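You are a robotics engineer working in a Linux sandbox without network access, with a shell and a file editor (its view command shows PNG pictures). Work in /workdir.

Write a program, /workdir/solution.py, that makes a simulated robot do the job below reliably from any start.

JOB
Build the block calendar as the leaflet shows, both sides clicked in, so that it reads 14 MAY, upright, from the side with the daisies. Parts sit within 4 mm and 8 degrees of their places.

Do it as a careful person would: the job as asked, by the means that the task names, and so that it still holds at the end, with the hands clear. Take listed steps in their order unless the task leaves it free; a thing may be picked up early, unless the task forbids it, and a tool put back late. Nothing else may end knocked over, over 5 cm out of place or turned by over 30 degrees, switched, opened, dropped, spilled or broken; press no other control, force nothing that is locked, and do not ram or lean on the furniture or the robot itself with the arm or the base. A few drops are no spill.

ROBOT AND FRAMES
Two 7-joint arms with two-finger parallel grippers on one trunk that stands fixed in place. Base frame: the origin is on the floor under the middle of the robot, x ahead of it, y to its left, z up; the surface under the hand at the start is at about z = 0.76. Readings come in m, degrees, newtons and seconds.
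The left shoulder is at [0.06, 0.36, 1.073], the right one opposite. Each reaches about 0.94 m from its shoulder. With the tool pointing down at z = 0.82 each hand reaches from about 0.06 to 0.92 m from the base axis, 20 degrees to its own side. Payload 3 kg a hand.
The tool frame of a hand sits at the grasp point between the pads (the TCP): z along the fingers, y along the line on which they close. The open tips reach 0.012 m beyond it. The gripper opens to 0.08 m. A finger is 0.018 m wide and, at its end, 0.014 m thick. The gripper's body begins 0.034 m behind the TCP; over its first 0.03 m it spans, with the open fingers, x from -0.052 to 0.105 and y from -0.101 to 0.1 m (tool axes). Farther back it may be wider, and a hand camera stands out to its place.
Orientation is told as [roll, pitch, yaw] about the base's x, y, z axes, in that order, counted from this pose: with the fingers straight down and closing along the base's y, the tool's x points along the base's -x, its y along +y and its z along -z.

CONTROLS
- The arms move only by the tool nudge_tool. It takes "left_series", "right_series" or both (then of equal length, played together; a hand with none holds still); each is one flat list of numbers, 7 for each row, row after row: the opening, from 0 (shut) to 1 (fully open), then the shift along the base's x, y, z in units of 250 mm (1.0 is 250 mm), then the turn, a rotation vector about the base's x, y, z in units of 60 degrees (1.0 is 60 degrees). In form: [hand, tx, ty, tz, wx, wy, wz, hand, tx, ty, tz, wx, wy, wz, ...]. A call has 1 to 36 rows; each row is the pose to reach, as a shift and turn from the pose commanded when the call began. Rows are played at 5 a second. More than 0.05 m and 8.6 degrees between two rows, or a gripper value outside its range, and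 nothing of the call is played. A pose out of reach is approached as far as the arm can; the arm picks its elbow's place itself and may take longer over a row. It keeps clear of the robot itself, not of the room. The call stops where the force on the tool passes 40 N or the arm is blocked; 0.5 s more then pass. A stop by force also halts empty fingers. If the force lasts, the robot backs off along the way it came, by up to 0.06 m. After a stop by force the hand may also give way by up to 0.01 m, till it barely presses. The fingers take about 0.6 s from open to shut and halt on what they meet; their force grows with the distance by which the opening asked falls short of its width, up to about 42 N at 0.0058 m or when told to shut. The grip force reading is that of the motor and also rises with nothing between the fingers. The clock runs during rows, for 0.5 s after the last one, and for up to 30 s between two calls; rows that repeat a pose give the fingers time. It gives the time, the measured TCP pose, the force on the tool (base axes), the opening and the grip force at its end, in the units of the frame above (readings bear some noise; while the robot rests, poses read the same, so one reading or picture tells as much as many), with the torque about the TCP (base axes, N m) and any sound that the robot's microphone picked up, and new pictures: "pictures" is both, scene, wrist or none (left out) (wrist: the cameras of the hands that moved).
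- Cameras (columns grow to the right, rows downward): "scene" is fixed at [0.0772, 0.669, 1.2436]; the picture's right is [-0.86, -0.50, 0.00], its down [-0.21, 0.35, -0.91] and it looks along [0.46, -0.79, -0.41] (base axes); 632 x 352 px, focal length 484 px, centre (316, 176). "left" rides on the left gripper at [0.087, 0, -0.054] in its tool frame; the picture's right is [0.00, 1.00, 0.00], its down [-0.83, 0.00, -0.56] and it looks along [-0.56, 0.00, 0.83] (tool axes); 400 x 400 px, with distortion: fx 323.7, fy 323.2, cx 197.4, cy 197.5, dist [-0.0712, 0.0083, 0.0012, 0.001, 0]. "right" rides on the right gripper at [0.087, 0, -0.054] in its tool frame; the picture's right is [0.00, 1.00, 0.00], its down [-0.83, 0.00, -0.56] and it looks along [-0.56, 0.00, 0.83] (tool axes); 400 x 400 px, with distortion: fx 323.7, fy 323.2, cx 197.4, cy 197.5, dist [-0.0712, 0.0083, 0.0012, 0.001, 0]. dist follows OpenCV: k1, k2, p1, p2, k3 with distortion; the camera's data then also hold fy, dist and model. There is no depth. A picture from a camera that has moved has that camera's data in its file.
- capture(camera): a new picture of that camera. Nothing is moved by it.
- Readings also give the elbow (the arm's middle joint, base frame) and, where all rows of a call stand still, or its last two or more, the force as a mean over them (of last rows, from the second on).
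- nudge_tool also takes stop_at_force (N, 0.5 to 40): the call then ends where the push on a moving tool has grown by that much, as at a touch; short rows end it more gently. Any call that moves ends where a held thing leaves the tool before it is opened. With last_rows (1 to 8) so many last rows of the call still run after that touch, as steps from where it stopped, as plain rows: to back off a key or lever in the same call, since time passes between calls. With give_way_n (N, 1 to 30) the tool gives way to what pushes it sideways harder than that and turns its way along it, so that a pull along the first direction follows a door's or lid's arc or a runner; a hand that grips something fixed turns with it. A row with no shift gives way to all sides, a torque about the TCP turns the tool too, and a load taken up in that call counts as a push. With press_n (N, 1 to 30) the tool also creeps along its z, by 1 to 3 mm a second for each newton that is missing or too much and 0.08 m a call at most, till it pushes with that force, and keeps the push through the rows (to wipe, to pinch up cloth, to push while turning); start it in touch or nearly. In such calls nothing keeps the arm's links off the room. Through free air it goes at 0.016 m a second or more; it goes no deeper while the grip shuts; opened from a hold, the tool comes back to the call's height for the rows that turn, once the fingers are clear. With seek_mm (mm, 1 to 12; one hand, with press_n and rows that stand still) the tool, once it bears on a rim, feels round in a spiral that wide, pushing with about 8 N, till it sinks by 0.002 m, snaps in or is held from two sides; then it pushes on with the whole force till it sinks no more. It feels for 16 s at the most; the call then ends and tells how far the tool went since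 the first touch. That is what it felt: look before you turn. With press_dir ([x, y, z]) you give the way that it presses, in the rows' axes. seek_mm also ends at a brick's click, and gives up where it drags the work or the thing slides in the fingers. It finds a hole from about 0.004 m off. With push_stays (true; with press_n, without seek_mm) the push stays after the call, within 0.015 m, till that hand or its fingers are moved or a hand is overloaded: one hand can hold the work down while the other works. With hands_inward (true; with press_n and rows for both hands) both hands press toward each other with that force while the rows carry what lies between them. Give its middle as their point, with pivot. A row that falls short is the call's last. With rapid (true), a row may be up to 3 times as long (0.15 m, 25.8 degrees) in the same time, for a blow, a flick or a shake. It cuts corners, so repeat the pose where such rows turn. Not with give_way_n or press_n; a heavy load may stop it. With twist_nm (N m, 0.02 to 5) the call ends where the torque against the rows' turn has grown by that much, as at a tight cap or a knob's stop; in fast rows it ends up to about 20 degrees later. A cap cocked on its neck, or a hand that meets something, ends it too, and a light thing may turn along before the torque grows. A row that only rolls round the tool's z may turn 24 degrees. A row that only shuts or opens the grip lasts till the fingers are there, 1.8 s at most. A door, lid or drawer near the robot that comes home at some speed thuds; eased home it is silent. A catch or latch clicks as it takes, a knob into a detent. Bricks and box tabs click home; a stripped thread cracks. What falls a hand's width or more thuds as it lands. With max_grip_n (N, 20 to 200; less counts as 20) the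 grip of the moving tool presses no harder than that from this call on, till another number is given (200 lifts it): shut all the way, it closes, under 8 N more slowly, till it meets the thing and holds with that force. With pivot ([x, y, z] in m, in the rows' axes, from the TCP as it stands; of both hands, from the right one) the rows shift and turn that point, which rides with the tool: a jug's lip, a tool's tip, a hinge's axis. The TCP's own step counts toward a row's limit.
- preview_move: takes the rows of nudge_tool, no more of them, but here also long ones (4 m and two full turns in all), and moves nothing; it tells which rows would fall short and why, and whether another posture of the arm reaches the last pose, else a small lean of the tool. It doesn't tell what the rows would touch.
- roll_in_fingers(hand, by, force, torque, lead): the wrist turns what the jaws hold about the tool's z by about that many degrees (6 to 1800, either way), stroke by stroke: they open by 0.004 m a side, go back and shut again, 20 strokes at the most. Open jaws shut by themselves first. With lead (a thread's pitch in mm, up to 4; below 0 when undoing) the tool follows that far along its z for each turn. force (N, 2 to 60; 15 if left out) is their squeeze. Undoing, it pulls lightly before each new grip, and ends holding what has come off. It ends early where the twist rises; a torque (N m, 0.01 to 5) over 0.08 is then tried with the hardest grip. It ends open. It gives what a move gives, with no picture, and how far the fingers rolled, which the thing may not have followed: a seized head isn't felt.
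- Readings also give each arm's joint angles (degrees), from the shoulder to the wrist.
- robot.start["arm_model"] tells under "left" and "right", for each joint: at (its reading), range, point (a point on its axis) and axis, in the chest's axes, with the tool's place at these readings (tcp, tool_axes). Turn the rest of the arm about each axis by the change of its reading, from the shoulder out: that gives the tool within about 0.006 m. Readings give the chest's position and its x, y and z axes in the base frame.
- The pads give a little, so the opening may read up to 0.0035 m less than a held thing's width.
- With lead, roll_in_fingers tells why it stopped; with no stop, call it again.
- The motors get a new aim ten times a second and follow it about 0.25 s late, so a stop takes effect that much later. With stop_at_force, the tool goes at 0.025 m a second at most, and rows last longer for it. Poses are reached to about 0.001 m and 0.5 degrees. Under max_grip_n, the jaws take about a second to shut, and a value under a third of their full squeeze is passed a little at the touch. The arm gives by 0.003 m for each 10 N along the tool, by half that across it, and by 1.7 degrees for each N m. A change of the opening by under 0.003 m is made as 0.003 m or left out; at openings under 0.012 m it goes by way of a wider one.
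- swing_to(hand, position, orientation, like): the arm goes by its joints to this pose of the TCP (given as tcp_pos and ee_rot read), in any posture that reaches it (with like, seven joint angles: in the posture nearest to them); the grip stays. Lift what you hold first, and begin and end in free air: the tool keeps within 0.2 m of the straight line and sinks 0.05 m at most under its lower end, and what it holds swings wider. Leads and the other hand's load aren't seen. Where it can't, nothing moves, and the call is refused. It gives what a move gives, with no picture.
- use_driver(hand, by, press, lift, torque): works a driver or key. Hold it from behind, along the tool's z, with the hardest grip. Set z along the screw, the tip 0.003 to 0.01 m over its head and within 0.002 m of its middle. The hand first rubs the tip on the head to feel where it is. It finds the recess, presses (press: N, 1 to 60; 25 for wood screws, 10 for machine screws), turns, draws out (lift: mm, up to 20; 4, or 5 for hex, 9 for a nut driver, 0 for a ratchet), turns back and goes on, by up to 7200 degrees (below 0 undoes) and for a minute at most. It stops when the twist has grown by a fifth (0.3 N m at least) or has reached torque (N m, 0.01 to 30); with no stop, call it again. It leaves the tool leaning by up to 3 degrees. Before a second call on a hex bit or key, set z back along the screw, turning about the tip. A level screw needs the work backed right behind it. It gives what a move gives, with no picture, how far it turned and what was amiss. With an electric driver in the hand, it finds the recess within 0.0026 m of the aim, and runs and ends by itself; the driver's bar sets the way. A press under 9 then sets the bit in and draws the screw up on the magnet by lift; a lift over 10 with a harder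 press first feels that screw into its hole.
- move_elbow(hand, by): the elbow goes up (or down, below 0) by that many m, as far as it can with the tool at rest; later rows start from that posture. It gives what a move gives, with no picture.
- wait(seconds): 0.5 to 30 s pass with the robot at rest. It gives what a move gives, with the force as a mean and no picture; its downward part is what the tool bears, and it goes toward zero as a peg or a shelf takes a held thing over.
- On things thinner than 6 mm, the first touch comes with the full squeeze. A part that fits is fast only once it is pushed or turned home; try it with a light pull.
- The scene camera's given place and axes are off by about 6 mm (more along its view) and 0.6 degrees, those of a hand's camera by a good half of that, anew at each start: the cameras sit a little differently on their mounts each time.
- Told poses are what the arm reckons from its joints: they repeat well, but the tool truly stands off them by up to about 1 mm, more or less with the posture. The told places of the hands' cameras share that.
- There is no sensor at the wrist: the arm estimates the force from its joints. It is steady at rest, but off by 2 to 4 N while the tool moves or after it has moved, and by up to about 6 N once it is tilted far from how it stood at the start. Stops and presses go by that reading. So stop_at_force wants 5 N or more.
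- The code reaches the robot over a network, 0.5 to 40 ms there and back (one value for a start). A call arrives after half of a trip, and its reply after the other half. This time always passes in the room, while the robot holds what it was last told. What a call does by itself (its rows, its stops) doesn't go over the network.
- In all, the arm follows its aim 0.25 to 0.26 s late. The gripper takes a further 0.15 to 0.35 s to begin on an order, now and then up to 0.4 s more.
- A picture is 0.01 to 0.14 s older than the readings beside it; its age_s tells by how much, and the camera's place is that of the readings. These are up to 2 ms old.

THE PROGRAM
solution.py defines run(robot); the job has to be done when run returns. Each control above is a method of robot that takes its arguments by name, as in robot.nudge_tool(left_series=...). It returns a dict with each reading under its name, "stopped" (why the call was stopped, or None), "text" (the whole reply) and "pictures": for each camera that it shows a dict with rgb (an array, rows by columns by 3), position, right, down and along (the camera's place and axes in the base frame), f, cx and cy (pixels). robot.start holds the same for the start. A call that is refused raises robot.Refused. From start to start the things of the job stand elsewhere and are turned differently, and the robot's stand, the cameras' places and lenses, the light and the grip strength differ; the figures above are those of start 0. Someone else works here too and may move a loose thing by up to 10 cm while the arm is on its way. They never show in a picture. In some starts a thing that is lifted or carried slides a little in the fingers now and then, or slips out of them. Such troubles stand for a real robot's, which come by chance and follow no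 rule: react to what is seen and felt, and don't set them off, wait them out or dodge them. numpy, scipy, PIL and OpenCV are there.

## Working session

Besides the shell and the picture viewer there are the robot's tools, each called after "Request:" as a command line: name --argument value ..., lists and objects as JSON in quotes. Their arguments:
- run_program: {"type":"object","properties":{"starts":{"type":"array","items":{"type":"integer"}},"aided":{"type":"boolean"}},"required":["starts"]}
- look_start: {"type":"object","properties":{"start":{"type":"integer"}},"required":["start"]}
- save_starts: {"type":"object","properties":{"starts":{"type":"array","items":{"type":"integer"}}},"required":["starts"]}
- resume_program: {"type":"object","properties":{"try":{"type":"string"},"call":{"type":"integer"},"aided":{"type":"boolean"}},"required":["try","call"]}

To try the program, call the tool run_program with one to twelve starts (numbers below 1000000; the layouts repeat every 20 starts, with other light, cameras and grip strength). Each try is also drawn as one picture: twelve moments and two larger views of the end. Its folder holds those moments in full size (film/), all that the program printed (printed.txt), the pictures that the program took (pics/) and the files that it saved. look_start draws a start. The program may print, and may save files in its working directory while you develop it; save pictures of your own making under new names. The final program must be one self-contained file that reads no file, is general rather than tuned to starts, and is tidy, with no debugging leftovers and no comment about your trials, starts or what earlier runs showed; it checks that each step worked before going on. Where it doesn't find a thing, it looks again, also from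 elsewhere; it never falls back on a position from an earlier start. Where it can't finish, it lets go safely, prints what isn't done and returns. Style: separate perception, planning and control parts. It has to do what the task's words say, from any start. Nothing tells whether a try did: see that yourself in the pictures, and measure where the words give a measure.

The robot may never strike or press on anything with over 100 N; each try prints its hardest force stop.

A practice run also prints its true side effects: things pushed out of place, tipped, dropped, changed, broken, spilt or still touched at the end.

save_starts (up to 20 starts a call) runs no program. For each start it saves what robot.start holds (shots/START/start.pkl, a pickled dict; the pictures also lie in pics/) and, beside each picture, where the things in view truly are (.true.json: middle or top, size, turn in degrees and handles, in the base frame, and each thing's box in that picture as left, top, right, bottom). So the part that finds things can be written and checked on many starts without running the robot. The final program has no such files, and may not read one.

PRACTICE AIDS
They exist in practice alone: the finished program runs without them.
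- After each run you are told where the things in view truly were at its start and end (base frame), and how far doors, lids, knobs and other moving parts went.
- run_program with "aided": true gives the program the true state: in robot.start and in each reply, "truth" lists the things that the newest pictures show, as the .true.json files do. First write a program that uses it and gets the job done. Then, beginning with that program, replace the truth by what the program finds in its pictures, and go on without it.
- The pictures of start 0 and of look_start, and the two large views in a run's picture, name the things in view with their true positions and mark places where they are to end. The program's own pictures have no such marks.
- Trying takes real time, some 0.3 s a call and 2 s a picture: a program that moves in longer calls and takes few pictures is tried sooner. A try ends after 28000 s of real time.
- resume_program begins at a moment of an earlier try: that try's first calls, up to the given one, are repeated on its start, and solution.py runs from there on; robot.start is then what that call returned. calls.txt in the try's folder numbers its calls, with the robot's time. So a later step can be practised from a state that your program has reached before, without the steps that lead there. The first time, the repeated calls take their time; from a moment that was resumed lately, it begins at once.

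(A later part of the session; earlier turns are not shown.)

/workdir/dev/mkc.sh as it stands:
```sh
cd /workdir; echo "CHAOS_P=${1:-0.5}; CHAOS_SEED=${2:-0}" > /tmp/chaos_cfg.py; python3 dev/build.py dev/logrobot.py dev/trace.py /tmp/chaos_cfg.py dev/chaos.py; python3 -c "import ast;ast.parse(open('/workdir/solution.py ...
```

```bash
cd /workdir; cat src/34_plan_grasp.py src/32_plan_route.py
```

```text
HOVER = 60 * MM
SLACK = 4 * MM
SAG = 16 * MM

Transfer = collections.namedtuple("Transfer", "hand grasp width target final")


class Grasps:
    """The ways to hold a shape: tool poses in its frame, with their widths and drawbacks."""

    LEANS = (0, 8, -8, 15, -15, 22, -22, 30, -30, 37, -37, 44, -44, 51, -51)
    OFFSETS = np.array([0, 4, -4, 8, -8, 16, -16, 26, -26, 36, -36, 46, -46]) * MM

    def __init__(self, shape):
        found = [grasp for axes in right_angle_turns() for grasp in self._entering(shape, axes)]
        tools, widths, costs = (np.array(field) for field in zip(*found))
        clear = HAND_BODY.clearance(tools, shape.blocks) > 3 * MM
        self.tools, self.widths, self.costs = tools[clear], widths[clear], costs[clear]
        self.symmetries = np.array(shape.symmetries)
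        twins = (self.symmetries[:, None] @ self.tools).reshape(len(self.symmetries), -1, 16)
        self.twins = KDTree(self.tools.reshape(-1, 16)).query(twins)[1]

    def _entering(self, shape, axes):
        """The grasps that close along the axes' y and come in along their z."""
        corners = shape.corners @ axes
        length, width, depth = np.ptp(corners, axis=0)
        if width > WIDEST_GAP - 3 * MM:
            return
        full = min(depth - 2.5 * MM, 0.42 * depth + 4.5 * MM)
        for bite, lean, offset in itertools.product(
                (full, 0.7 * full) if full > 15 * MM else (full,), self.LEANS, self.OFFSETS):
            if abs(offset) > max(length / 2 - 10 * MM, 4.5 * MM):
                continue
            sine, cosine = np.sin(np.radians(lean)), np.cos(np.radians(lean))
            tip = max(12 * cosine + 6 * abs(sine), 10 * cosine + 9 * abs(sine)) * MM
            touch = max(FINGER_REACH - bite / 2, 2 * MM)
            position = (offset - touch * sine, 0, corners[:, 2].min() + bite - tip)
            area = min(bite, 19 * MM) * min(length / 2 + 6 * MM - abs(offset), length, 18 * MM) / MM ** 2
            cost = (150 / area + abs(offset) / (16 * MM) + abs(lean) / 100 + 0.3 * (bite < full)
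                    + 1.5 * (width > WIDEST_GAP - 10 * MM))
            yield pose(axes @ position, axes @ turn(EY, lean)), width, cost

    def costs_at(self, frames, hands, obstacles):
        """The cost of each grasp, by frame, hand and grasp; infinite where it won't do."""
        tools = np.asarray(frames)[:, None] @ self.tools
        costs = np.full((len(frames), len(hands), len(self.tools)), np.inf, np.float32)
        upright = (tools[..., 2, 2] < -0.4) & (np.abs(tools[..., 2, 1]) < 0.65)
        for width in np.unique(self.widths):
            at, grasp = np.nonzero(upright & (self.widths == width))
            costs[at, :, grasp] = approach_costs(tools[at, grasp], width + SLACK, hands, obstacles)
        return costs

    def any_way_round(self, frames, hands, obstacles):
        """The frames in all turns that keep the shape, and the grasps' costs at those."""
        costs = np.concatenate([self.costs_at([frame], hands, obstacles) for frame in frames])
        return ((np.asarray(frames)[:, None] @ self.symmetries).reshape(-1, 4, 4),
                costs[:, :, self.twins].swapaxes(1, 2).reshape(-1, *costs.shape[1:]))


@functools.lru_cache
def grasps_of(shape):
    return Grasps(shape)


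def grasp_costs(part, scene, hands, obstacles):
    """What it costs to take the part where it is, by hand and grasp."""
    grasps = grasps_of(part.shape)
    return grasps.costs_at([scene.poses[part]], hands, obstacles)[0] + grasps.costs


def way_in(tools):
    """The poses by which a tool comes to its place: first along the fingers, then straight down."""
    poses = np.repeat(np.asarray(tools)[None], 5, axis=0)
    for frames, share in zip(poses, (0.75, 0.75, 0.5, 0.25, 0)):
        frames[..., 2, 3] += share * HOVER
    poses[0, ..., :3, 3] -= 0.25 * HOVER * poses[0, ..., :3, 2]
    return poses


def approach_costs(tools, gap, hands, obstacles):
    """What it costs each hand to come down to each tool pose with the fingers that far apart."""
    costs = np.full((len(tools), len(hands)), np.inf)
    fingers, index = finger_boxes(gap), np.arange(len(tools))
    space = np.full(len(tools), Boxes.FAR)
    for stage in way_in(tools)[::-1]:
        raised = stage[index]
        space[index] = np.minimum(space[index], HAND_BODY.clearance(raised, obstacles))
        index = index[(space[index] > 3 * MM) & (fingers.clearance(raised, obstacles) > 1.1 * MM)]
    tools = tools[index]
    room = np.column_stack([hand.kinematics.room(tools) for hand in hands])
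    cramped = finger_boxes(gap + 6 * MM).clearance(tools, obstacles) < 1.1 * MM
    lean = np.degrees(np.arccos(np.clip(-tools[:, 2, 2], -1, 1)))
    shared = cramped + (lean / 30) ** 2 + (np.maximum(12 * MM - space[index], 0) / (5 * MM)) ** 2
    costs[index] = np.where(room > 0, shared[:, None] + (np.maximum(20 - room, 0) / 12) ** 2, np.inf)
    return costs


def fits(hand, tool, gap, obstacles):
    """Tells whether the hand can still come to that pose, with less to spare than is planned."""
    return (hand.kinematics.room(tool)[0] > -4 and HAND_BODY.clearance(tool, obstacles)[0] > 1.5 * MM
            and finger_boxes(gap).clearance(tool, obstacles)[0] > 0)


def widest_gap(tool, width, obstacles):
    """An opening with good room round a part that the hand can come down with, or None."""
    way = way_in(tool)[1:]
    if HAND_BODY.clearance(way, obstacles).min() > 1.5 * MM:
        for extra, margin in ((16, 1.5), (10, 1.5), (7, 1.0), (4, 0.3)):
            gap = min(width + extra * MM, WIDEST_GAP)
            if finger_boxes(gap).clearance(way, obstacles).min() > margin * MM:
                return gap
    return None


def lift_over(part, target, things):
    """How high above the target the part is clear of everything, even if it sags in the grip."""
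    lifts = np.arange(24, 100, 2) * MM
    space = part.shape.blocks.clearance([shifted(target, lift * EZ) for lift in lifts], things)
    return lifts[np.argmax((space > 5 * MM) | (lifts == lifts[-1]))] + SAG


def plan_put_down(hand, scene):
    """A pose in which the hand can set down what it holds, as it holds it."""
    part = hand.load.part
    rests = np.array([rest @ same for rest in staging_poses(part, scene)
                      for same in part.shape.symmetries])
    tools = rests @ inverse(hand.load.pose)
    costs = approach_costs(tools, hand.load.width + SLACK, [hand], scene.obstacles([part]))[:, 0]
    return rests[np.argmin(np.minimum(costs, 100 + 100 * tools[:, 2, 2]) + effort(hand, tools) / 5)]


def free_spots(part, scene, count):
    """Points on the board, apart from each other, with room for the part to be set down."""
    grid = [(x, y, 0) for x in range(-250, 251, 20) for y in range(-80, 61, 20)]
    points = apply(scene.board, np.array(grid) * MM)
    taken = Boxes.union([scene.things([part]), PUSH_LANE.moved(scene.poses[PLINTH])])
    space = taken.distances(points + 10 * MM * EZ).min(1) - part.shape.radius
    near = (scene.poses[part] + scene.poses[PLINTH])[:3, 3] / 2
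    merit = np.minimum(space, 0.04) - 0.08 * np.linalg.norm(points - near, axis=1)
    spots = []
    for point in points[np.argsort(-merit)][space[np.argsort(-merit)] > 8 * MM]:
        if len(spots) < count and all(np.linalg.norm(point - spot) > 0.075 for spot in spots):
            spots.append(point)
    return spots


def staging_poses(part, scene):
    """Poses for the part to rest in between two grasps; a side may also stand in the rack."""
    shape = part.shape
    poses = [shape.resting(turn(EZ, angle) @ shape.stance, *spot[:2], scene.floor)
             for spot in free_spots(part, scene, 4) for angle in range(0, shape.period, 30)]
    if shape is SIDE:
        others = [frame[:3, 3] for other, frame in scene.poses.items() if other is not part]
        poses += [seat for seat in scene.rack @ np.array(RACK_SEATS)
                  if np.linalg.norm(others - seat[:3, 3], axis=1).min() > 0.03]
    return poses


def tipped(part, frame, floor):
    """Poses on an edge from which the part tips into that pose when it is let go."""
    half, rotation = part.shape.half, frame[:3, :3]
    return [part.shape.resting(turn(rotation[:, axis], angle) @ rotation, *frame[:2, 3], floor)
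            for axis in range(3) for angle in (-20, 20)
            if abs(rotation[2, axis]) < 0.1 and np.ptp(np.delete(half, axis)) < 1 * MM]


class TransferPlanner:
    """Finds the next move of a part toward its place: straight there or by way of the board.

    mishaps: (hand, tool pose) of earlier grasps that went wrong; others are preferred
    """

    REGRASP = 4.0

    def __init__(self, part, scene, hands, mishaps=()):
        self.part, self.scene, self.hands, self.grasps = part, scene, hands, grasps_of(part.shape)
        self.obstacles = Boxes.union([scene.obstacles([part]), scene.calendar_before(part)])
        self.take = grasp_costs(part, scene, hands, scene.obstacles([part]))
        tools = scene.poses[part] @ self.grasps.tools
        for hand, tool in mishaps:
            alike = np.linalg.norm(tools[:, :3, :3] - tool[:3, :3], axis=(1, 2)) < 0.5
            same_spot = ((np.linalg.norm(tools[:, :3, 3] - tool[:3, 3], axis=1) < 7 * MM)
                         & (np.abs(tools[:, :3, 1] @ tool[:3, 1]) > 0.9))
            self.take[hands.index(hand), alike] += 1.0
            self.take[:, same_spot] += 1.0
        self.targets = scene.set_downs(part)
        later = STEPS[STEPS.index(part):]
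        in_calendar = [other for other in later if other in scene.poses
                       and scene.over_plinth(scene.poses[other][:3, 3])]
        self.put = self.grasps.costs_at(self.targets, hands, Boxes.union(
            [scene.obstacles([part] + in_calendar), scene.calendar_before(part)]))

    def onward(self):
        """The transfers that lead toward the part's place, the best one first."""
        if not np.isfinite(self.take).any() or not np.isfinite(self.put).any():
            return []
        found = self._ranked(self.take + self.put, self.targets, True)
        if not found or found[0][0] > self.take.min() + self.put.min() + self.REGRASP + 1.5:
            found += self._by_the_board(False)
        if min(found, key=lambda pair: pair[0], default=[np.inf])[0] > 14:
            found += self._by_the_board(True)
        return [transfer for _, transfer in sorted(found, key=lambda pair: pair[0])]

    def aside(self):
        """The transfers to a spot from which the part can be fetched when its turn comes."""
        return [transfer for _, transfer in self._by_the_board(False, 50.0)]

    def _ranked(self, costs, targets, final, count=40):
        """The cheapest (cost, transfer) pairs from costs by target, hand and grasp."""
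        order, ranked = np.argpartition(costs, count, axis=None)[:count], []
        for at, arm, index in zip(*np.unravel_index(order, costs.shape)):
            hand, grasp = self.hands[arm], self.grasps.tools[index]
            if np.isfinite(costs[at, arm, index]):
                tools = np.array([hand.aim, self.scene.poses[self.part] @ grasp,
                                  targets[at] @ grasp])
                turning = np.abs(np.diff(hand.kinematics.wrist_yaw(tools))) @ (0.03, 0.12)
                ranked.append((costs[at, arm, index] + turning, Transfer(
                    hand, grasp, self.grasps.widths[index], targets[at], final)))
        return sorted(ranked, key=lambda pair: pair[0])

    def _by_the_board(self, tipping, dead_end=np.inf):
        """Works back from the place, grasp by grasp, through the poses the part can rest in."""
        rests = staging_poses(self.part, self.scene)
        if not rests:
            return []
        edges = [(edge, index) for index, rest in enumerate(rests[:len(rests) // 2])
                 for edge in tipped(self.part, rest, self.scene.floor) if tipping]
        releases, costs = self.grasps.any_way_round(
            rests + [edge for edge, _ in edges], self.hands, self.obstacles)
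        turns = len(self.grasps.symmetries)
        settles = np.add.outer(np.array([*range(len(rests)), *(index for _, index in edges)])
                               * turns, np.arange(turns)).ravel()
        at_rest, to_go = costs[:len(rests) * turns], self.put.min(0)
        for _ in range(5):
            onward = np.minimum((at_rest + (self.grasps.costs + to_go)).min((1, 2)), dead_end)
            through = costs + np.float32(onward[settles, None, None] + self.REGRASP)
            to_go = np.minimum(to_go, through.min(0))
        return self._ranked(np.float32(self.take) + through, releases, False)


def in_the_way(part, scene, hands):
    """A part to be set aside before this one is fitted, or None.

    That is one that lies in the calendar too early, one that the growing calendar would hem
    in, or one that keeps the hands from taking this part or from pushing it.
    """
    later = [other for other in STEPS[STEPS.index(part) + 1:] if other in scene.poses]
    for other in reversed(later):
        if scene.over_plinth(scene.poses[other][:3, 3]) and other not in scene.built:
            return other
    for other in later:
        if other not in scene.built and other.shape is not SIDE:
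            turn_come = Boxes.union([scene.obstacles(STEPS[:STEPS.index(other) + 1]),
                                     scene.calendar_before(other)])
            then = grasp_costs(other, scene, hands, turn_come).min()
            if then > 5 and grasp_costs(other, scene, hands, scene.obstacles([other])).min() < then - 2:
                return other
    if next_stroke(part, scene) is not None:
        lane = PUSH_LANE.moved(scene.poses[PLINTH])
        for other in reversed(later):
            if other.shape.blocks.clearance(scene.poses[other], lane)[0] < 0:
                return other
    if not np.isfinite(grasp_costs(part, scene, hands, scene.obstacles([part]))).any():
        for other in later:
            if np.isfinite(grasp_costs(part, scene, hands, scene.obstacles([part, other]))).any():
                return other
    return None


Push = collections.namedtuple("Push", "hand gap tool")
Stroke = collections.namedtuple("Stroke", "start length sideways")


class AskewBar:
    """A bar's ends in the calendar's axes, mirrored so that its right end is the one ahead.

    leading, trailing: how far each end's back corner is behind the sides' front edges
    play: how far the leading end is from the side next to it
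    """

    def __init__(self, part, frame, scene):
        local = inverse(scene.poses[PLINTH]) @ frame
        yaw = twist_between(part.nearest_variant(part.place, local), local)[5]
        self.lead, self.yaw = (1 if yaw > 0 else -1), abs(yaw)
        self.x, self.y, self.z = local[:3, 3] * (self.lead, 1, 1)
        corners = BAR.half[:2] * [(-1, 1), (1, 1), (1, -1)]
        trailing, back, front = (self.x, self.y) + corners @ turn(EZ, np.degrees(self.yaw))[:2, :2].T
        self.trailing_corner = trailing
        self.leading, self.trailing = back[1] - ENTRANCE, trailing[1] - ENTRANCE
        self.play = HALF_WAY_ACROSS - front[0] + max(ENTRANCE - front[1], 0) * np.tan(self.yaw)


def next_stroke(part, scene):
    """The push that takes a bar on the plinth toward its place, or None if there is none.

    A bar that would catch on a side is first pushed sideways. The stroke runs along its y.
    """
    plinth, frame = scene.poses[PLINTH], scene.poses[part]
    if part.shape is not BAR or np.degrees(np.hypot(*scene.misplacement(part)[3:5])) > 5:
        return None
    bar = AskewBar(part, frame, scene)
    if (abs(bar.z - BAR.half[2]) > 2 * MM or abs(bar.x) > 12 * MM or np.degrees(bar.yaw) > 40
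            or bar.leading < 1.5 * MM or bar.y > part.place[1, 3]):
        return None
    if bar.trailing > 1.5 * MM or bar.play < 1.5 * MM:
        y = bar.y - BAR.half[1] / np.cos(bar.yaw) - 12 * MM * np.tan(bar.yaw) - 3 * MM
        return Stroke(plinth @ pose((bar.lead * bar.x, y, 0)),
                      part.place[1, 3] - BAR.half[1] + 0.6 * MM - y, False)
    x, y = bar.trailing_corner
    start = pose((bar.lead * (x - 3 * MM), min(y - 6 * MM, ENTRANCE - 12 * MM), 0),
                 turn(EZ, -90 * bar.lead))
    slant = max(y - start[1, 3] - 8 * MM, 0) * np.tan(bar.yaw)
    return Stroke(plinth @ start, bar.play + slant + 4.5 * MM, True)


def push_ends(stroke, tool):
    """The tool's poses at both ends of a stroke, from its pose in the stroke's frame."""
    return [stroke.start @ shifted(tool, along * EY) for along in (0, stroke.length)]


def plan_push(part, scene, hands):
    """The best way to make a bar's next stroke with the back of a finger, or None."""
    stroke = next_stroke(part, scene)
    if stroke is None:
        return None
    obstacles, options = scene.obstacles([part]), []
    for gap, yaw, lean in itertools.product((0.03, 0.05, 0.065, 0.08), (0, 180), Grasps.LEANS[:13]):
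        tool = tool_pose((0, -gap / 2 - FINGER_THICKNESS, 15.5 * MM), yaw, lean)
        tool[0, 3] -= tool[0, 2] * 7 * MM
        start, end = push_ends(stroke, tool)
        way = np.array([start, (start + end) / 2, end])
        costs = approach_costs(way, gap, hands, obstacles).max(0) + abs(lean) / 20
        options += [(cost + effort(hand, way[:1])[0] / 20, Push(hand, gap, tool))
                    for cost, hand in zip(costs, hands) if np.isfinite(cost)]
    return min(options, key=lambda option: option[0], default=(0, None))[1]


def plan_route(kinematics, start, goal, body, obstacles, margin=15 * MM):
    """Waypoints that take the body (boxes in the tool's frame) clear of everything, or None."""
    ends = np.array([start, goal])
    tight = np.minimum(body.clearance(ends, obstacles), margin) - 1.5 * MM
    leeway = min(0.0, kinematics.room(ends).min()) - 4
    for height, retreat in route_options(ends[:, 2, 3].max()):
        bends = [] if height is None else [
            shifted(end, (-retreat, 0, height - end[2, 3])) for end in ends]
        waypoints = [start] + [bend for bend, end in zip(bends, ends)
                               if distance_and_angle(bend, end)[0] > 2 * MM] + [goal]
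        frames = kinematics.along(waypoints)
        away = np.linalg.norm(frames[:, None, :3, 3] - ends[:, :3, 3], axis=2)
        wanted = np.minimum((tight + 0.15 * away).min(1), margin)
        if (kinematics.room(frames).min() > leeway
                and (body.clearance(frames, obstacles) >= wanted).all()):
            return waypoints
    return None


def route_options(height):
    """Straight on first; then ever higher, also drawn back toward the robot."""
    yield None, 0.0
    for rise in (0.0, 0.025, 0.05, 0.08, 0.12, 0.17, 0.23):
        for retreat in (0.0, 0.04, 0.1):
            if retreat < rise + 0.01:
                yield height + rise, retreat


def viewpoints(hand, target, distances, obstacles, leans=(-15, 0, 15, 30), sways=(0,)):
    """All tool poses in reach and clear from which the hand's camera looks at the point.

    The point is seen above the picture's middle: clear of the fingers and what they hold.
    """
    frames, above = [], 0.35 if hand.load else 0.1
    for yaw, lean, sway, distance in itertools.product(range(0, 360, 15), leans, sways, distances):
        frame = tool_pose((0, 0, 0), yaw, lean, sway)
        aimed_at = apply(frame @ hand.camera_on_tool, (0, -above * distance, distance))
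        frames.append(shifted(frame, target - aimed_at))
    frames = np.array(frames)
    frames = frames[hand.kinematics.room(frames) > 4]
    return frames[hand.body().clearance(frames, obstacles) > 22 * MM]


def aims_at(hand, target, distance):
    """Tells whether the hand's camera has the point well in its picture, within that distance."""
    x, y, z = apply(inverse(hand.aim @ hand.camera_on_tool), target)
    return 0.6 * distance < z < 1.1 * distance and abs(x) < 0.3 * z and abs(y + 0.1 * z) < 0.3 * z


def effort(hand, frames):
    """About how many seconds the hand takes to each of the poses."""
    yaws = hand.kinematics.wrist_yaw(frames) - hand.kinematics.wrist_yaw(hand.aim)
    return (np.linalg.norm(frames[:, :3, 3] - hand.aim[:3, 3], axis=1) / 0.15
            + np.abs(np.degrees(yaws)) / 35)


def calibration_views(hand, target, obstacles, count=7):
    """Views of the point that differ as much as they can, in the order of the wrist's turn."""
    frames = viewpoints(hand, target, (0.16, 0.2), obstacles, (-15, 0, 25), (-20, 0, 20))
    if len(frames) < count:
        return []
    rotations = frames[:, :3, :3].reshape(-1, 9)
    chosen = [int(np.argmin(effort(hand, frames)))]
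    while len(chosen) < count:
        apart = np.linalg.norm(rotations[:, None] - rotations[chosen], axis=2).min(1)
        chosen.append(int(np.argmax(apart)))
    views = frames[chosen][np.argsort(hand.kinematics.wrist_yaw(frames[chosen]))]
    return views if np.diff(effort(hand, views[[0, -1]])) > 0 else views[::-1]
```

```bash
cd /workdir; cp -r src /tmp/src_ctx5_begin; sh dev/mkc.sh 0.35 1; cat dev/tr.py dev/pics.py dev/lib.py dev/trace.py | head -150
```

```text
#!/usr/bin/env python3
"""compact view of a trace: tr.py RUN [from [to]] [-a]"""
import sys,re,glob
a=[x for x in sys.argv[1:] if x[0]!='-']; run=glob.glob('/workdir/runs/'+a[0]+'/trace.txt')[0] if a[0]!='tmp' else '/tmp/trace.txt'
lo=int(a[1]) if len(a)>1 else 0; hi=int(a[2]) if len(a)>2 else 10**9
for l in open(run):
    n=int(re.match(r'\[(\d+)',l)[1]); l=re.sub(r' \d+s\]',']',l.rstrip(),count=1)
    if not lo<=n<=hi: continue
    m=re.search(r' s(\d\.\d+) c(\d\.\d+)',l)
    if '-a' not in sys.argv:
        if m and 'track_load' not in l and float(m[1])>.72 and float(m[2])>.6:
            d=re.search(r' d (.*)',l)
            if 'search' in l and n<46 or d and max(abs(float(v)) for v in d[1].split())<2.5: continue
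        if 'feel' in l and 'False' in l or 'set_gap' in l or 'is in its' in l: continue
        if 'read_marks' in l and float(l.split('lead ')[1].split()[0])>.25: continue
    print(l[:150])
import sys; sys.path.insert(0,'/workdir/dev')
from lib import *
run=glob.glob('/workdir/runs/'+sys.argv[1])[0]; st,calls=load_log(run); want=[int(a) for a in sys.argv[2:] if a.isdigit()]
ims=[]
for name,n,k,rep in calls:
    if n in want and isinstance(rep,dict):
        for v in rep['pictures'].values():
            im=gam(v['rgb'],.7); s=1.5 if '-b' in sys.argv else 1
            im=cv2.resize(im,None,fx=s,fy=s,interpolation=cv2.INTER_CUBIC); cv2.putText(im,str(n),(5,20),0,.7,(255,255,255),2); ims.append(im)
cols=2 if '-b' in sys.argv else 3
while len(ims)%cols and len(ims)>cols: ims.append(ims[0]*0)
cv2.imwrite('/workdir/dev/m.png',np.vstack([np.hstack(ims[i:i+cols]) for i in range(0,len(ims),cols)])[:,:,::-1])
import sys,glob,pickle,json,time,os
sys.path.insert(0,'/workdir/dev')
for _f in sorted(glob.glob('/workdir/src/*.py')): exec(compile(open(_f).read(),_f,'exec'))
from mont import *
np.set_printoptions(precision=3,suppress=True,linewidth=160)
exec(open('/workdir/dev/logrobot.py').read())
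def load_log(run):
    f=open(run+'/log.pkl','rb'); start=pickle.load(f); calls=[]
    try:
        while True: calls.append(pickle.load(f))
    except (EOFError,pickle.UnpicklingError): pass
    files={k:sorted(glob.glob('%s/pics/*_%s.png'%(run,k)),key=lambda f:int(os.path.basename(f).split('_')[0])) for k in('left','right','scene')}
    def fill(rep,n):
        for k,v in rep['pictures'].items(): v['file']=files[k].pop(0); v['rgb']=cv2.imread(v['file'])[:,:,::-1].copy()
    fill(start,0)
    for name,n,k,rep in calls:
        if isinstance(rep,dict): fill(rep,n)
    return start,calls
def all_truth(n):
    d={}
    for f in glob.glob('/workdir/shots/%d/pics/*.true.json'%n):
        for t in json.load(open(f))['things']: d[(t['name'],tuple(t['centre']))]=t
    return list(d.values())
class Stub: pass
def load_collect(run):
    start,calls=load_log(run); r=Stub(); r.start=start; H={h:Hand(r,h) for h in('left','right')}
    pics=[('start',h,H[h].picture(start['pictures'][h])) for h in H]; truth={}
    for name,n,k,rep in [('',0,0,start)]+calls:
        if name=='capture': last=rep
        if name=='note': pics.append((k['tag'],k['hand'],H[k['hand']].picture(last['pictures'][k['hand']])))
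        elif 'truth' in rep:
            for t in rep['truth']: truth[t['name'],round(t['centre'][1],2) if 'side' in t['name'] else 0]=t
    return H,pics,true_scene(list(truth.values())),truth
def fmt(tw): return ' '.join('%5.1f'%v for v in np.r_[tw[:3]*1000,np.degrees(tw[3:])])
def draw(pic,items,scale=2,g=.7):
    im=cv2.resize(gam(pic.rgb,g),None,fx=scale,fy=scale,interpolation=cv2.INTER_CUBIC)
    for shape,frame,*rest in items:
        E=apply(frame,shape.edges); t=np.linspace(0,1,25)[:,None]
        P=(E[:,:1]+t*(E[:,1:]-E[:,:1])).reshape(-1,3)
        P=P[pic.shows(P,Boxes.union([shape.solids.moved(frame)]+rest))]
        for u in pic.project(P): cv2.circle(im,tuple(int(v) for v in (u+.5)*scale),0,(255,0,0),-1)
    return im
COLLECT=['runs/011_start0','runs/011_start12']+sorted(glob.glob('runs/012_start*'))

class EndOfLog(BaseException): pass
class Replay:
    """feeds a logged try back to the program; stops at call `until` or where the program does something else"""
    class Refused(Exception): pass
    def __init__(s,run,until=10**9,tol=.02):
        s.start,calls=load_log(run); s.calls=[c for c in calls if c[0]!='note']; s.n=0; s.t=0; s.until=until; s.truth=s.start.get('truth'); s.tol=tol
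    def __getattr__(s,name):
        def call(**k):
            if s.n>=min(len(s.calls),s.until): raise EndOfLog('end at %d'%s.n)
            nm,n,kk,rep=s.calls[s.n]
            same=nm==name and set(kk)==set(k) and all(len(k[a])==len(kk[a]) and np.abs(np.array(k[a])-kk[a]).max()<s.tol for a in k if 'series' in a)
            if s.tol>9: same=nm==name
            if not same: raise EndOfLog('diverged at %d: %s'%(n,name))
            s.n+=1
            if isinstance(rep,str): raise s.Refused(rep)
            s.t=rep.get('t',s.t); s.truth=rep.get('truth',s.truth); return rep
        return call
def replay(run_,until=10**9,trace=False,tol=.02):
    global BUILDER,ROBOT
    ROBOT=Replay(run_,until,tol)
    try:
        if trace: exec(open('/workdir/dev/trace.py').read(),globals()); run(ROBOT)
        else: BUILDER=Builder(ROBOT); BUILDER.build()
    except EndOfLog as e: print(str(e))
    return BUILDER

BYNAME={p.name:p for p in STEPS+[PLINTH]}
def moment(run,n):
    """scene before the observation at call n, hands, and a function that gives the picture of any call"""
    run=glob.glob('/workdir/runs/'+run)[0]; st,calls=load_log(run); f=open(run+'/scenes.pkl','rb'); best=None
    try:
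        while True:
            s=pickle.load(f)
            if s[0]>n: break
            if best is None or s[0]>best[0]: best=s
    except EOFError: pass
    r=Stub(); r.start=st; H=[Hand(r,h) for h in('left','right')]
    sc=Scene(best[1]); sc.poses={BYNAME[k]:v for k,v in best[2].items()}; sc.built=[BYNAME[k] for k in best[3]]; sc.read={BYNAME[k] for k in best[4]}; sc.gift_box=best[6]
    def note(upto):
        for name,k,kw,rep in calls:
            if k<=upto and isinstance(rep,dict) and 'left_tcp_pos' in rep:
                for h in H: h._note(rep); h.aim=h.tool
    for h,c,l in zip(H,best[5],best[7]): h.mount.correction=c; h.mount.slack=1.5*MM; h.load=l and Load(BYNAME[l[0]],l[1],l[2])
    def pic(k):
        note(k); rep=[c for c in calls if c[1]==k and c[0]=='capture'][0][3]; name=list(rep['pictures'])[0]
        p=H[name=='right'].picture(rep['pictures'][name]); p.truth={t['name']:t for t in rep.get('truth',[])}; note(n); return p
    note(n); return sc,H,pic
_run=run
def _f(tw): return ' '.join('%.1f'%v for v in np.r_[tw[:3]*1000,np.degrees(tw[3:])])
def run(robot):
    replay=type(robot).__name__=='Replay'
    if not replay: robot=LogRobot(robot)
    out=open('trace.txt' if not replay else '/tmp/trace.txt','w')
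    import builtins
    def P(*a): builtins.print('[%d %.0fs]'%(robot.n,robot.t),*a,file=out,flush=True)
    globals()['TRACE']=P
    import builtins
    def pr(*a):
        P('>>',*a)
        if 'is in its place' not in a[0]: builtins.print('[%d]'%robot.n,*a)
    globals()['print']=pr
    def wrap(owner,name,show):
        old=getattr(owner,name) if not isinstance(owner,dict) else owner[name]
        def new(*a,**k):
            r=old(*a,**k); s=show(r,*a,**k)
            if s: P(name,s)
            return r
        if isinstance(owner,dict): owner[name]=new
        else: setattr(owner,name,new)
    g=globals(); S=lambda s:'s%.2f c%.2f v%.2f n%.0f'%(s.support,s.colour,s.in_view,s.length)
    wrap(g,'track',lambda r,p,guess,*a: r.in_view>.3 and (p is g.get('WANTED') or r.in_view>.8 and r.merit<.6) and '%s %s d %s'%(p.name,S(r),_f(twist_between(guess,r.pose))))
    wrap(g,'search_calendar',lambda r,pic,sc:'%s d %s'%(S(r),_f(twist_between(sc.poses[PLINTH],r.pose))))
    wrap(g,'search_gift_box',lambda r,pics,sc:'%s at %s'%(S(r),r.pose is not None and (r.pose[:3,3].round(4),heading(r.pose[:,0]))))
    wrap(g,'track_calendar',lambda r,guess,pics,sc,*a: r.in_view>.3 and not a and '%s d %s'%(S(r),_f(twist_between(sc.poses[PLINTH],r.pose))))
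    wrap(g,'track_load',lambda r,p,guess,pic,sc:'%s %s d(tool) %s'%(p.name,S(r),_f(twist_between(inverse(pic.tool)@guess,inverse(pic.tool)@r.pose))))
    wrap(g,'search',lambda r,p,*a: r.merit>.25 and '%s %s dbt%.2f at %s'%(p.name,S(r),r.doubt,r.pose[:3,3].round(3)))
    wrap(g,'search_tumbled',lambda r,p,guess,pics,sc:'%s %s dbt%.2f n=%d at %s tilt %.0f d %s'%(p.name,S(r),r.doubt,len(pics),r.pose[:3,3].round(3),tilt(r.pose),_f(twist_between(guess,least_turned(r.pose@p.shape.symmetries,guess)))))
    wrap(Hand,'unwind',lambda r,h:'%s q %s'%(h.name,h.reply[h.name+'_joint angles']))
```

Request:
run_program --starts '[11,17,5,7]' --aided true

```text
start 11: the program ran to its end; ended at 800 s after 394 calls; force stops 0; side effects: none; picture: runs/028_start11/film.png
truly, at the start (base frame, m): green month bar middle [0.489, -0.289, 0.772], turned 38.0 degrees; orange month bar middle [0.595, -0.246, 0.772], turned -105.0 degrees; yellow month bar middle [0.555, -0.178, 0.772], turned -168.0 degrees; pink date cube middle [0.544, 0.237, 0.785], turned 60.0 degrees; blue date cube middle [0.466, 0.07, 0.785], turned 126.0 degrees; calendar roof middle [0.47, -0.09, 0.771], turned -90.0 degrees; calendar side middle [0.615, 0.183, 0.809], turned -90.0 degrees; calendar side middle [0.615, 0.137, 0.809], turned -90.0 degrees; calendar leaflet middle [0.776, -0.041, 0.893], turned -90.0 degrees; long marker cap middle [0.771, 0.282, 0.775], turned 83.0 degrees; white pencil middle [0.825, 0.287, 0.774], turned 83.0 degrees; lilac crystal pen middle [0.805, 0.298, 0.774], turned 85.0 degrees; black twin marker middle [0.836, 0.274, 0.775], turned 83.0 degrees; beaded pen middle [0.855, 0.258, 0.775], turned 85.0 degrees; flower sticky note pad middle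 [0.884, 0.212, 0.772], turned -90.0 degrees; biscuit clip lever middle [0.904, 0.211, 0.786], turned to -0.0 degrees (shut 0.0, open 16.0)
truly, at the end (base frame, m): yellow month bar middle [0.573, -0.039, 0.788], turned -89.0 degrees; blue date cube middle [0.587, -0.057, 0.813], turned -89.0 degrees; calendar roof middle [0.585, -0.038, 0.842], turned -89.0 degrees; calendar side middle [0.585, 0.004, 0.811], turned -89.0 degrees; box lid middle [0.77, -0.41, 0.857], turned -90.0 degrees; gift box middle [0.77, -0.41, 0.808], turned -90.0 degrees
truly, parts that move: biscuit clip lever turns from 0 (shut) to 16 (open) degrees: -0 at the start, -0 to -0 on the way, -0 at the end; lemon print bag clip lever turns from 0 (shut) to 20 (open) degrees: -0 at the start, -0 to -0 on the way, -0 at the end; label maker print key slides from 0 (shut) to 2 (open) mm: -0 at the start, -0 to -0 on the way, -0 at the end; label maker space key slides from 0 (shut) to 2 (open) mm: -0 at the start, -0 to -0 on the way, -0 at the end; label maker delete key slides from 0 (shut) to 2 (open) mm: -0 at the start, -0 to -0 on the way, -0 at the end; grey floral bag clip lever turns from 0 (shut) to 20 (open) degrees: -0 at the start, -0 to -0 on the way, -0 at the end; correction tape supply reel turns from 0 (shut) to 360 (open) degrees: -0 at the start, -0 to -0 on the way, -0 at the end; crystal pen top turns from 0 (shut) to 180 (open) degrees: -0 at the start, -0 to -0 on the way, -0 at the end
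[80] Trying again: the left side slipped out of the fingers.
[101] Trying again: the left side isn't seen well enough.
[137] Trying again: the left side isn't seen well enough.
[155] Trying again: there is no way to move the left side.
[179] Trying again: the left side isn't seen well enough.
[324] Trying again: the pink cube slipped out of the fingers.
[393] The calendar is built and reads 14 MAY.

start 17: the program ran to its end; ended at 907 s after 428 calls; force stops 0; side effects: none; picture: runs/028_start17/film.png
truly, at the start (base frame, m): green month bar middle [0.463, -0.151, 0.772], turned -116.0 degrees; orange month bar middle [0.614, -0.03, 0.772], turned 46.0 degrees; yellow month bar middle [0.612, -0.196, 0.772], turned -162.0 degrees; pink date cube middle [0.442, 0.254, 0.785], turned -12.0 degrees; blue date cube middle [0.462, 0.366, 0.785], turned 40.0 degrees; calendar roof middle [0.47, 0.06, 0.771], turned -90.0 degrees; calendar side middle [0.615, 0.333, 0.809], turned -90.0 degrees; calendar side middle [0.615, 0.287, 0.809], turned -90.0 degrees; box lid middle [0.77, -0.26, 0.857], turned -90.0 degrees; gift box middle [0.77, -0.26, 0.808], turned -90.0 degrees; blue card offcut middle [0.81, -0.12, 0.76], turned -28.0 degrees; calendar plinth middle [0.577, 0.11, 0.78], turned -90.0 degrees; calendar leaflet middle [0.776, 0.109, 0.893], turned -90.0 degrees; teal work board middle [0.545, 0.11, 0.77], turned -90.0 degrees; embosser lever middle [0.94, -0.16, 0.822], turned to -22.0 degrees (shut -22.0, open 2.0); long marker cap middle [0.771, 0.432, 0.775], turned 83.0 degrees
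truly, at the end (base frame, m): yellow month bar middle [0.58, 0.116, 0.788], turned -88.0 degrees; pink date cube middle [0.593, 0.136, 0.813], turned -89.0 degrees; blue date cube middle [0.593, 0.098, 0.813], turned -88.0 degrees; calendar roof middle [0.592, 0.117, 0.842], turned -87.0 degrees; calendar side middle [0.591, 0.159, 0.811], turned -89.0 degrees; calendar side middle [0.594, 0.074, 0.811], turned -88.0 degrees; lemon print bag clip lever middle [0.778, 0.532, 0.781], turned to -0.0 degrees (shut 0.0, open 20.0)
truly, parts that move: embosser lever turns from -22 (shut) to 2 (open) degrees: -22 at the start, -22 to -22 on the way, -22 at the end; lemon print bag clip lever turns from 0 (shut) to 20 (open) degrees: -0 at the start, -0 to -0 on the way, -0 at the end; top right drawer cabinet drawer slides from 0 (shut) to 315 (open) mm: 0 at the start, 0 to 0 on the way, 0 at the end; biscuit clip lever turns from 0 (shut) to 16 (open) degrees: -0 at the start, -0 to -0 on the way, -0 at the end; grey floral bag clip lever turns from 0 (shut) to 20 (open) degrees: -0 at the start, -0 to -0 on the way, -0 at the end; label maker print key slides from 0 (shut) to 2 (open) mm: -0 at the start, -0 to -0 on the way, -0 at the end; label maker delete key slides from 0 (shut) to 2 (open) mm: -0 at the start, -0 to -0 on the way, -0 at the end; second right drawer cabinet drawer slides from 0 (shut) to 315 (open) mm: 0 at the start, 0 to 0 on the way, 0 at the end
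[80] Trying again: the left side slipped out of the fingers.
[111] Trying again: the left side isn't seen well enough.
[158] Trying again: there is no way to move the left side.
[162] Trying again: there is no way to move the left side.
[165] Trying again: there is no way to move the left side.
[186] Trying again: the left side isn't seen well enough.
[249] Trying again: the green bar slipped out of the fingers.
[297] Trying again: the orange bar slipped out of the fingers.
[427] The calendar is built and reads 14 MAY.

start 5: the program ran to its end; ended at 1810 s after 888 calls; force stops 0; side effects: none; picture: runs/028_start5/film.png
truly, at the start (base frame, m): green month bar middle [0.683, -0.141, 0.772], turned 38.0 degrees; orange month bar middle [0.615, -0.052, 0.772], turned -32.0 degrees; yellow month bar middle [0.695, -0.055, 0.772], turned 60.0 degrees; pink date cube middle [0.647, 0.417, 0.785], turned -12.0 degrees; blue date cube middle [0.659, 0.284, 0.785], turned -15.0 degrees; calendar roof middle [0.59, 0.075, 0.771], turned -88.0 degrees; calendar side middle [0.765, 0.333, 0.809], turned -90.0 degrees; calendar side middle [0.765, 0.287, 0.809], turned -90.0 degrees; teal work board middle [0.695, 0.11, 0.77], turned -90.0 degrees; calendar plinth middle [0.727, 0.11, 0.78], turned -90.0 degrees
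truly, at the end (base frame, m): yellow month bar middle [0.735, 0.118, 0.788], turned -90.0 degrees; pink date cube middle [0.747, 0.137, 0.813], turned -90.0 degrees; blue date cube middle [0.747, 0.099, 0.813], turned -90.0 degrees; calendar roof middle [0.747, 0.117, 0.842], turned -90.0 degrees; calendar side middle [0.747, 0.16, 0.811], turned -90.0 degrees; calendar side middle [0.746, 0.074, 0.811], turned 89.0 degrees
truly, parts that move: lemon print bag clip lever turns from 0 (shut) to 20 (open) degrees: -0 at the start, -0 to -0 on the way, -0 at the end; top right drawer cabinet drawer slides from 0 (shut) to 315 (open) mm: 0 at the start, 0 to 0 on the way, 0 at the end; biscuit clip lever turns from 0 (shut) to 16 (open) degrees: -0 at the start, -0 to -0 on the way, -0 at the end; second right drawer cabinet drawer slides from 0 (shut) to 315 (open) mm: 0 at the start, 0 to 0 on the way, 0 at the end; embosser lever turns from -22 (shut) to 2 (open) degrees: -22 at the start, -22 to -22 on the way, -22 at the end; grey floral bag clip lever turns from 0 (shut) to 20 (open) degrees: -0 at the start, -0 to -0 on the way, -0 at the end
[59] Trying again: the right side slipped out of the fingers.
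[72] Trying again: the left hand has no clear way.
[131] Trying again: the left side slipped out of the fingers.
[191] Trying again: the green bar slipped out of the fingers.
[206] Trying again: the green bar slipped out of the fingers.
[286] Trying again: the yellow bar slipped out of the fingers.
[336] Trying again: the pink cube slipped out of the fingers.
[367] Trying again: the pink cube isn't seen well enough.
[388] Trying again: the pink cube isn't seen well enough.
[408] Trying again: the pink cube isn't seen well enough.
[429] Trying again: the pink cube isn't seen well enough.
[450] Trying again: the pink cube isn't seen well enough.
[471] Trying again: the pink cube isn't seen well enough.
[501] Trying again: the pink cube isn't seen well enough.
[591] Trying again: the pink cube isn't seen well enough.
[612] Trying again: the pink cube isn't seen well enough.
[723] Trying again: the pink cube isn't in sight.
[830] Trying again: the blue cube slipped out of the fingers.
[864] Trying again: the roof slipped out of the fingers.
[887] The calendar is built and reads 14 MAY.

start 7: the program ran to its end; ended at 586 s after 313 calls; force stops 0; side effects: none; picture: runs/028_start7/film.png
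truly, at the start (base frame, m): green month bar middle [0.634, 0.042, 0.772], turned -47.0 degrees; orange month bar middle [0.766, -0.2, 0.772], turned -177.0 degrees; yellow month bar middle [0.661, -0.303, 0.772], turned 75.0 degrees; pink date cube middle [0.637, 0.12, 0.785], turned 136.0 degrees; blue date cube middle [0.681, 0.243, 0.785], turned -177.0 degrees; calendar roof middle [0.641, -0.18, 0.771], turned 59.0 degrees; calendar side middle [0.765, 0.183, 0.809], turned -90.0 degrees; calendar side middle [0.765, 0.137, 0.809], turned -90.0 degrees; calendar plinth middle [0.727, -0.04, 0.78], turned -90.0 degrees; teal work board middle [0.695, -0.04, 0.77], turned -90.0 degrees; calendar leaflet middle [0.926, -0.041, 0.893], turned -90.0 degrees; box lid middle [0.92, -0.41, 0.857], turned -90.0 degrees; gift box middle [0.92, -0.41, 0.808], turned -90.0 degrees; blue card offcut middle [0.96, -0.27, 0.76], turned -28.0 degrees
truly, at the end (base frame, m): blue date cube middle [0.736, -0.058, 0.813], turned -90.0 degrees
truly, parts that move: lemon print bag clip lever turns from 0 (shut) to 20 (open) degrees: -0 at the start, -0 to -0 on the way, -0 at the end; label maker print key slides from 0 (shut) to 2 (open) mm: -0 at the start, -0 to -0 on the way, -0 at the end; top right drawer cabinet drawer slides from 0 (shut) to 315 (open) mm: 0 at the start, 0 to 0 on the way, 0 at the end; grey floral bag clip lever turns from 0 (shut) to 20 (open) degrees: -0 at the start, -0 to -0 on the way, -0 at the end; biscuit clip lever turns from 0 (shut) to 16 (open) degrees: -0 at the start, -0 to -0 on the way, -0 at the end; crystal pen top turns from 0 (shut) to 180 (open) degrees: -0 at the start, -0 to -0 on the way, -0 at the end; correction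 tape supply reel turns from 0 (shut) to 360 (open) degrees: -0 at the start, -0 to -0 on the way, -0 at the end; embosser lever turns from -22 (shut) to 2 (open) degrees: -22 at the start, -22 to -22 on the way, -22 at the end
[78] Trying again: the left side slipped out of the fingers.
[147] Trying again: the orange bar slipped out of the fingers.
[159] Trying again: the orange bar slipped out of the fingers.
[206] Trying again: the yellow bar slipped out of the fingers.
[266] Trying again: the blue cube isn't where it was.
[282] Trying again: the blue cube slipped out of the fingers.
[312] The calendar is built and reads 14 MAY.
```

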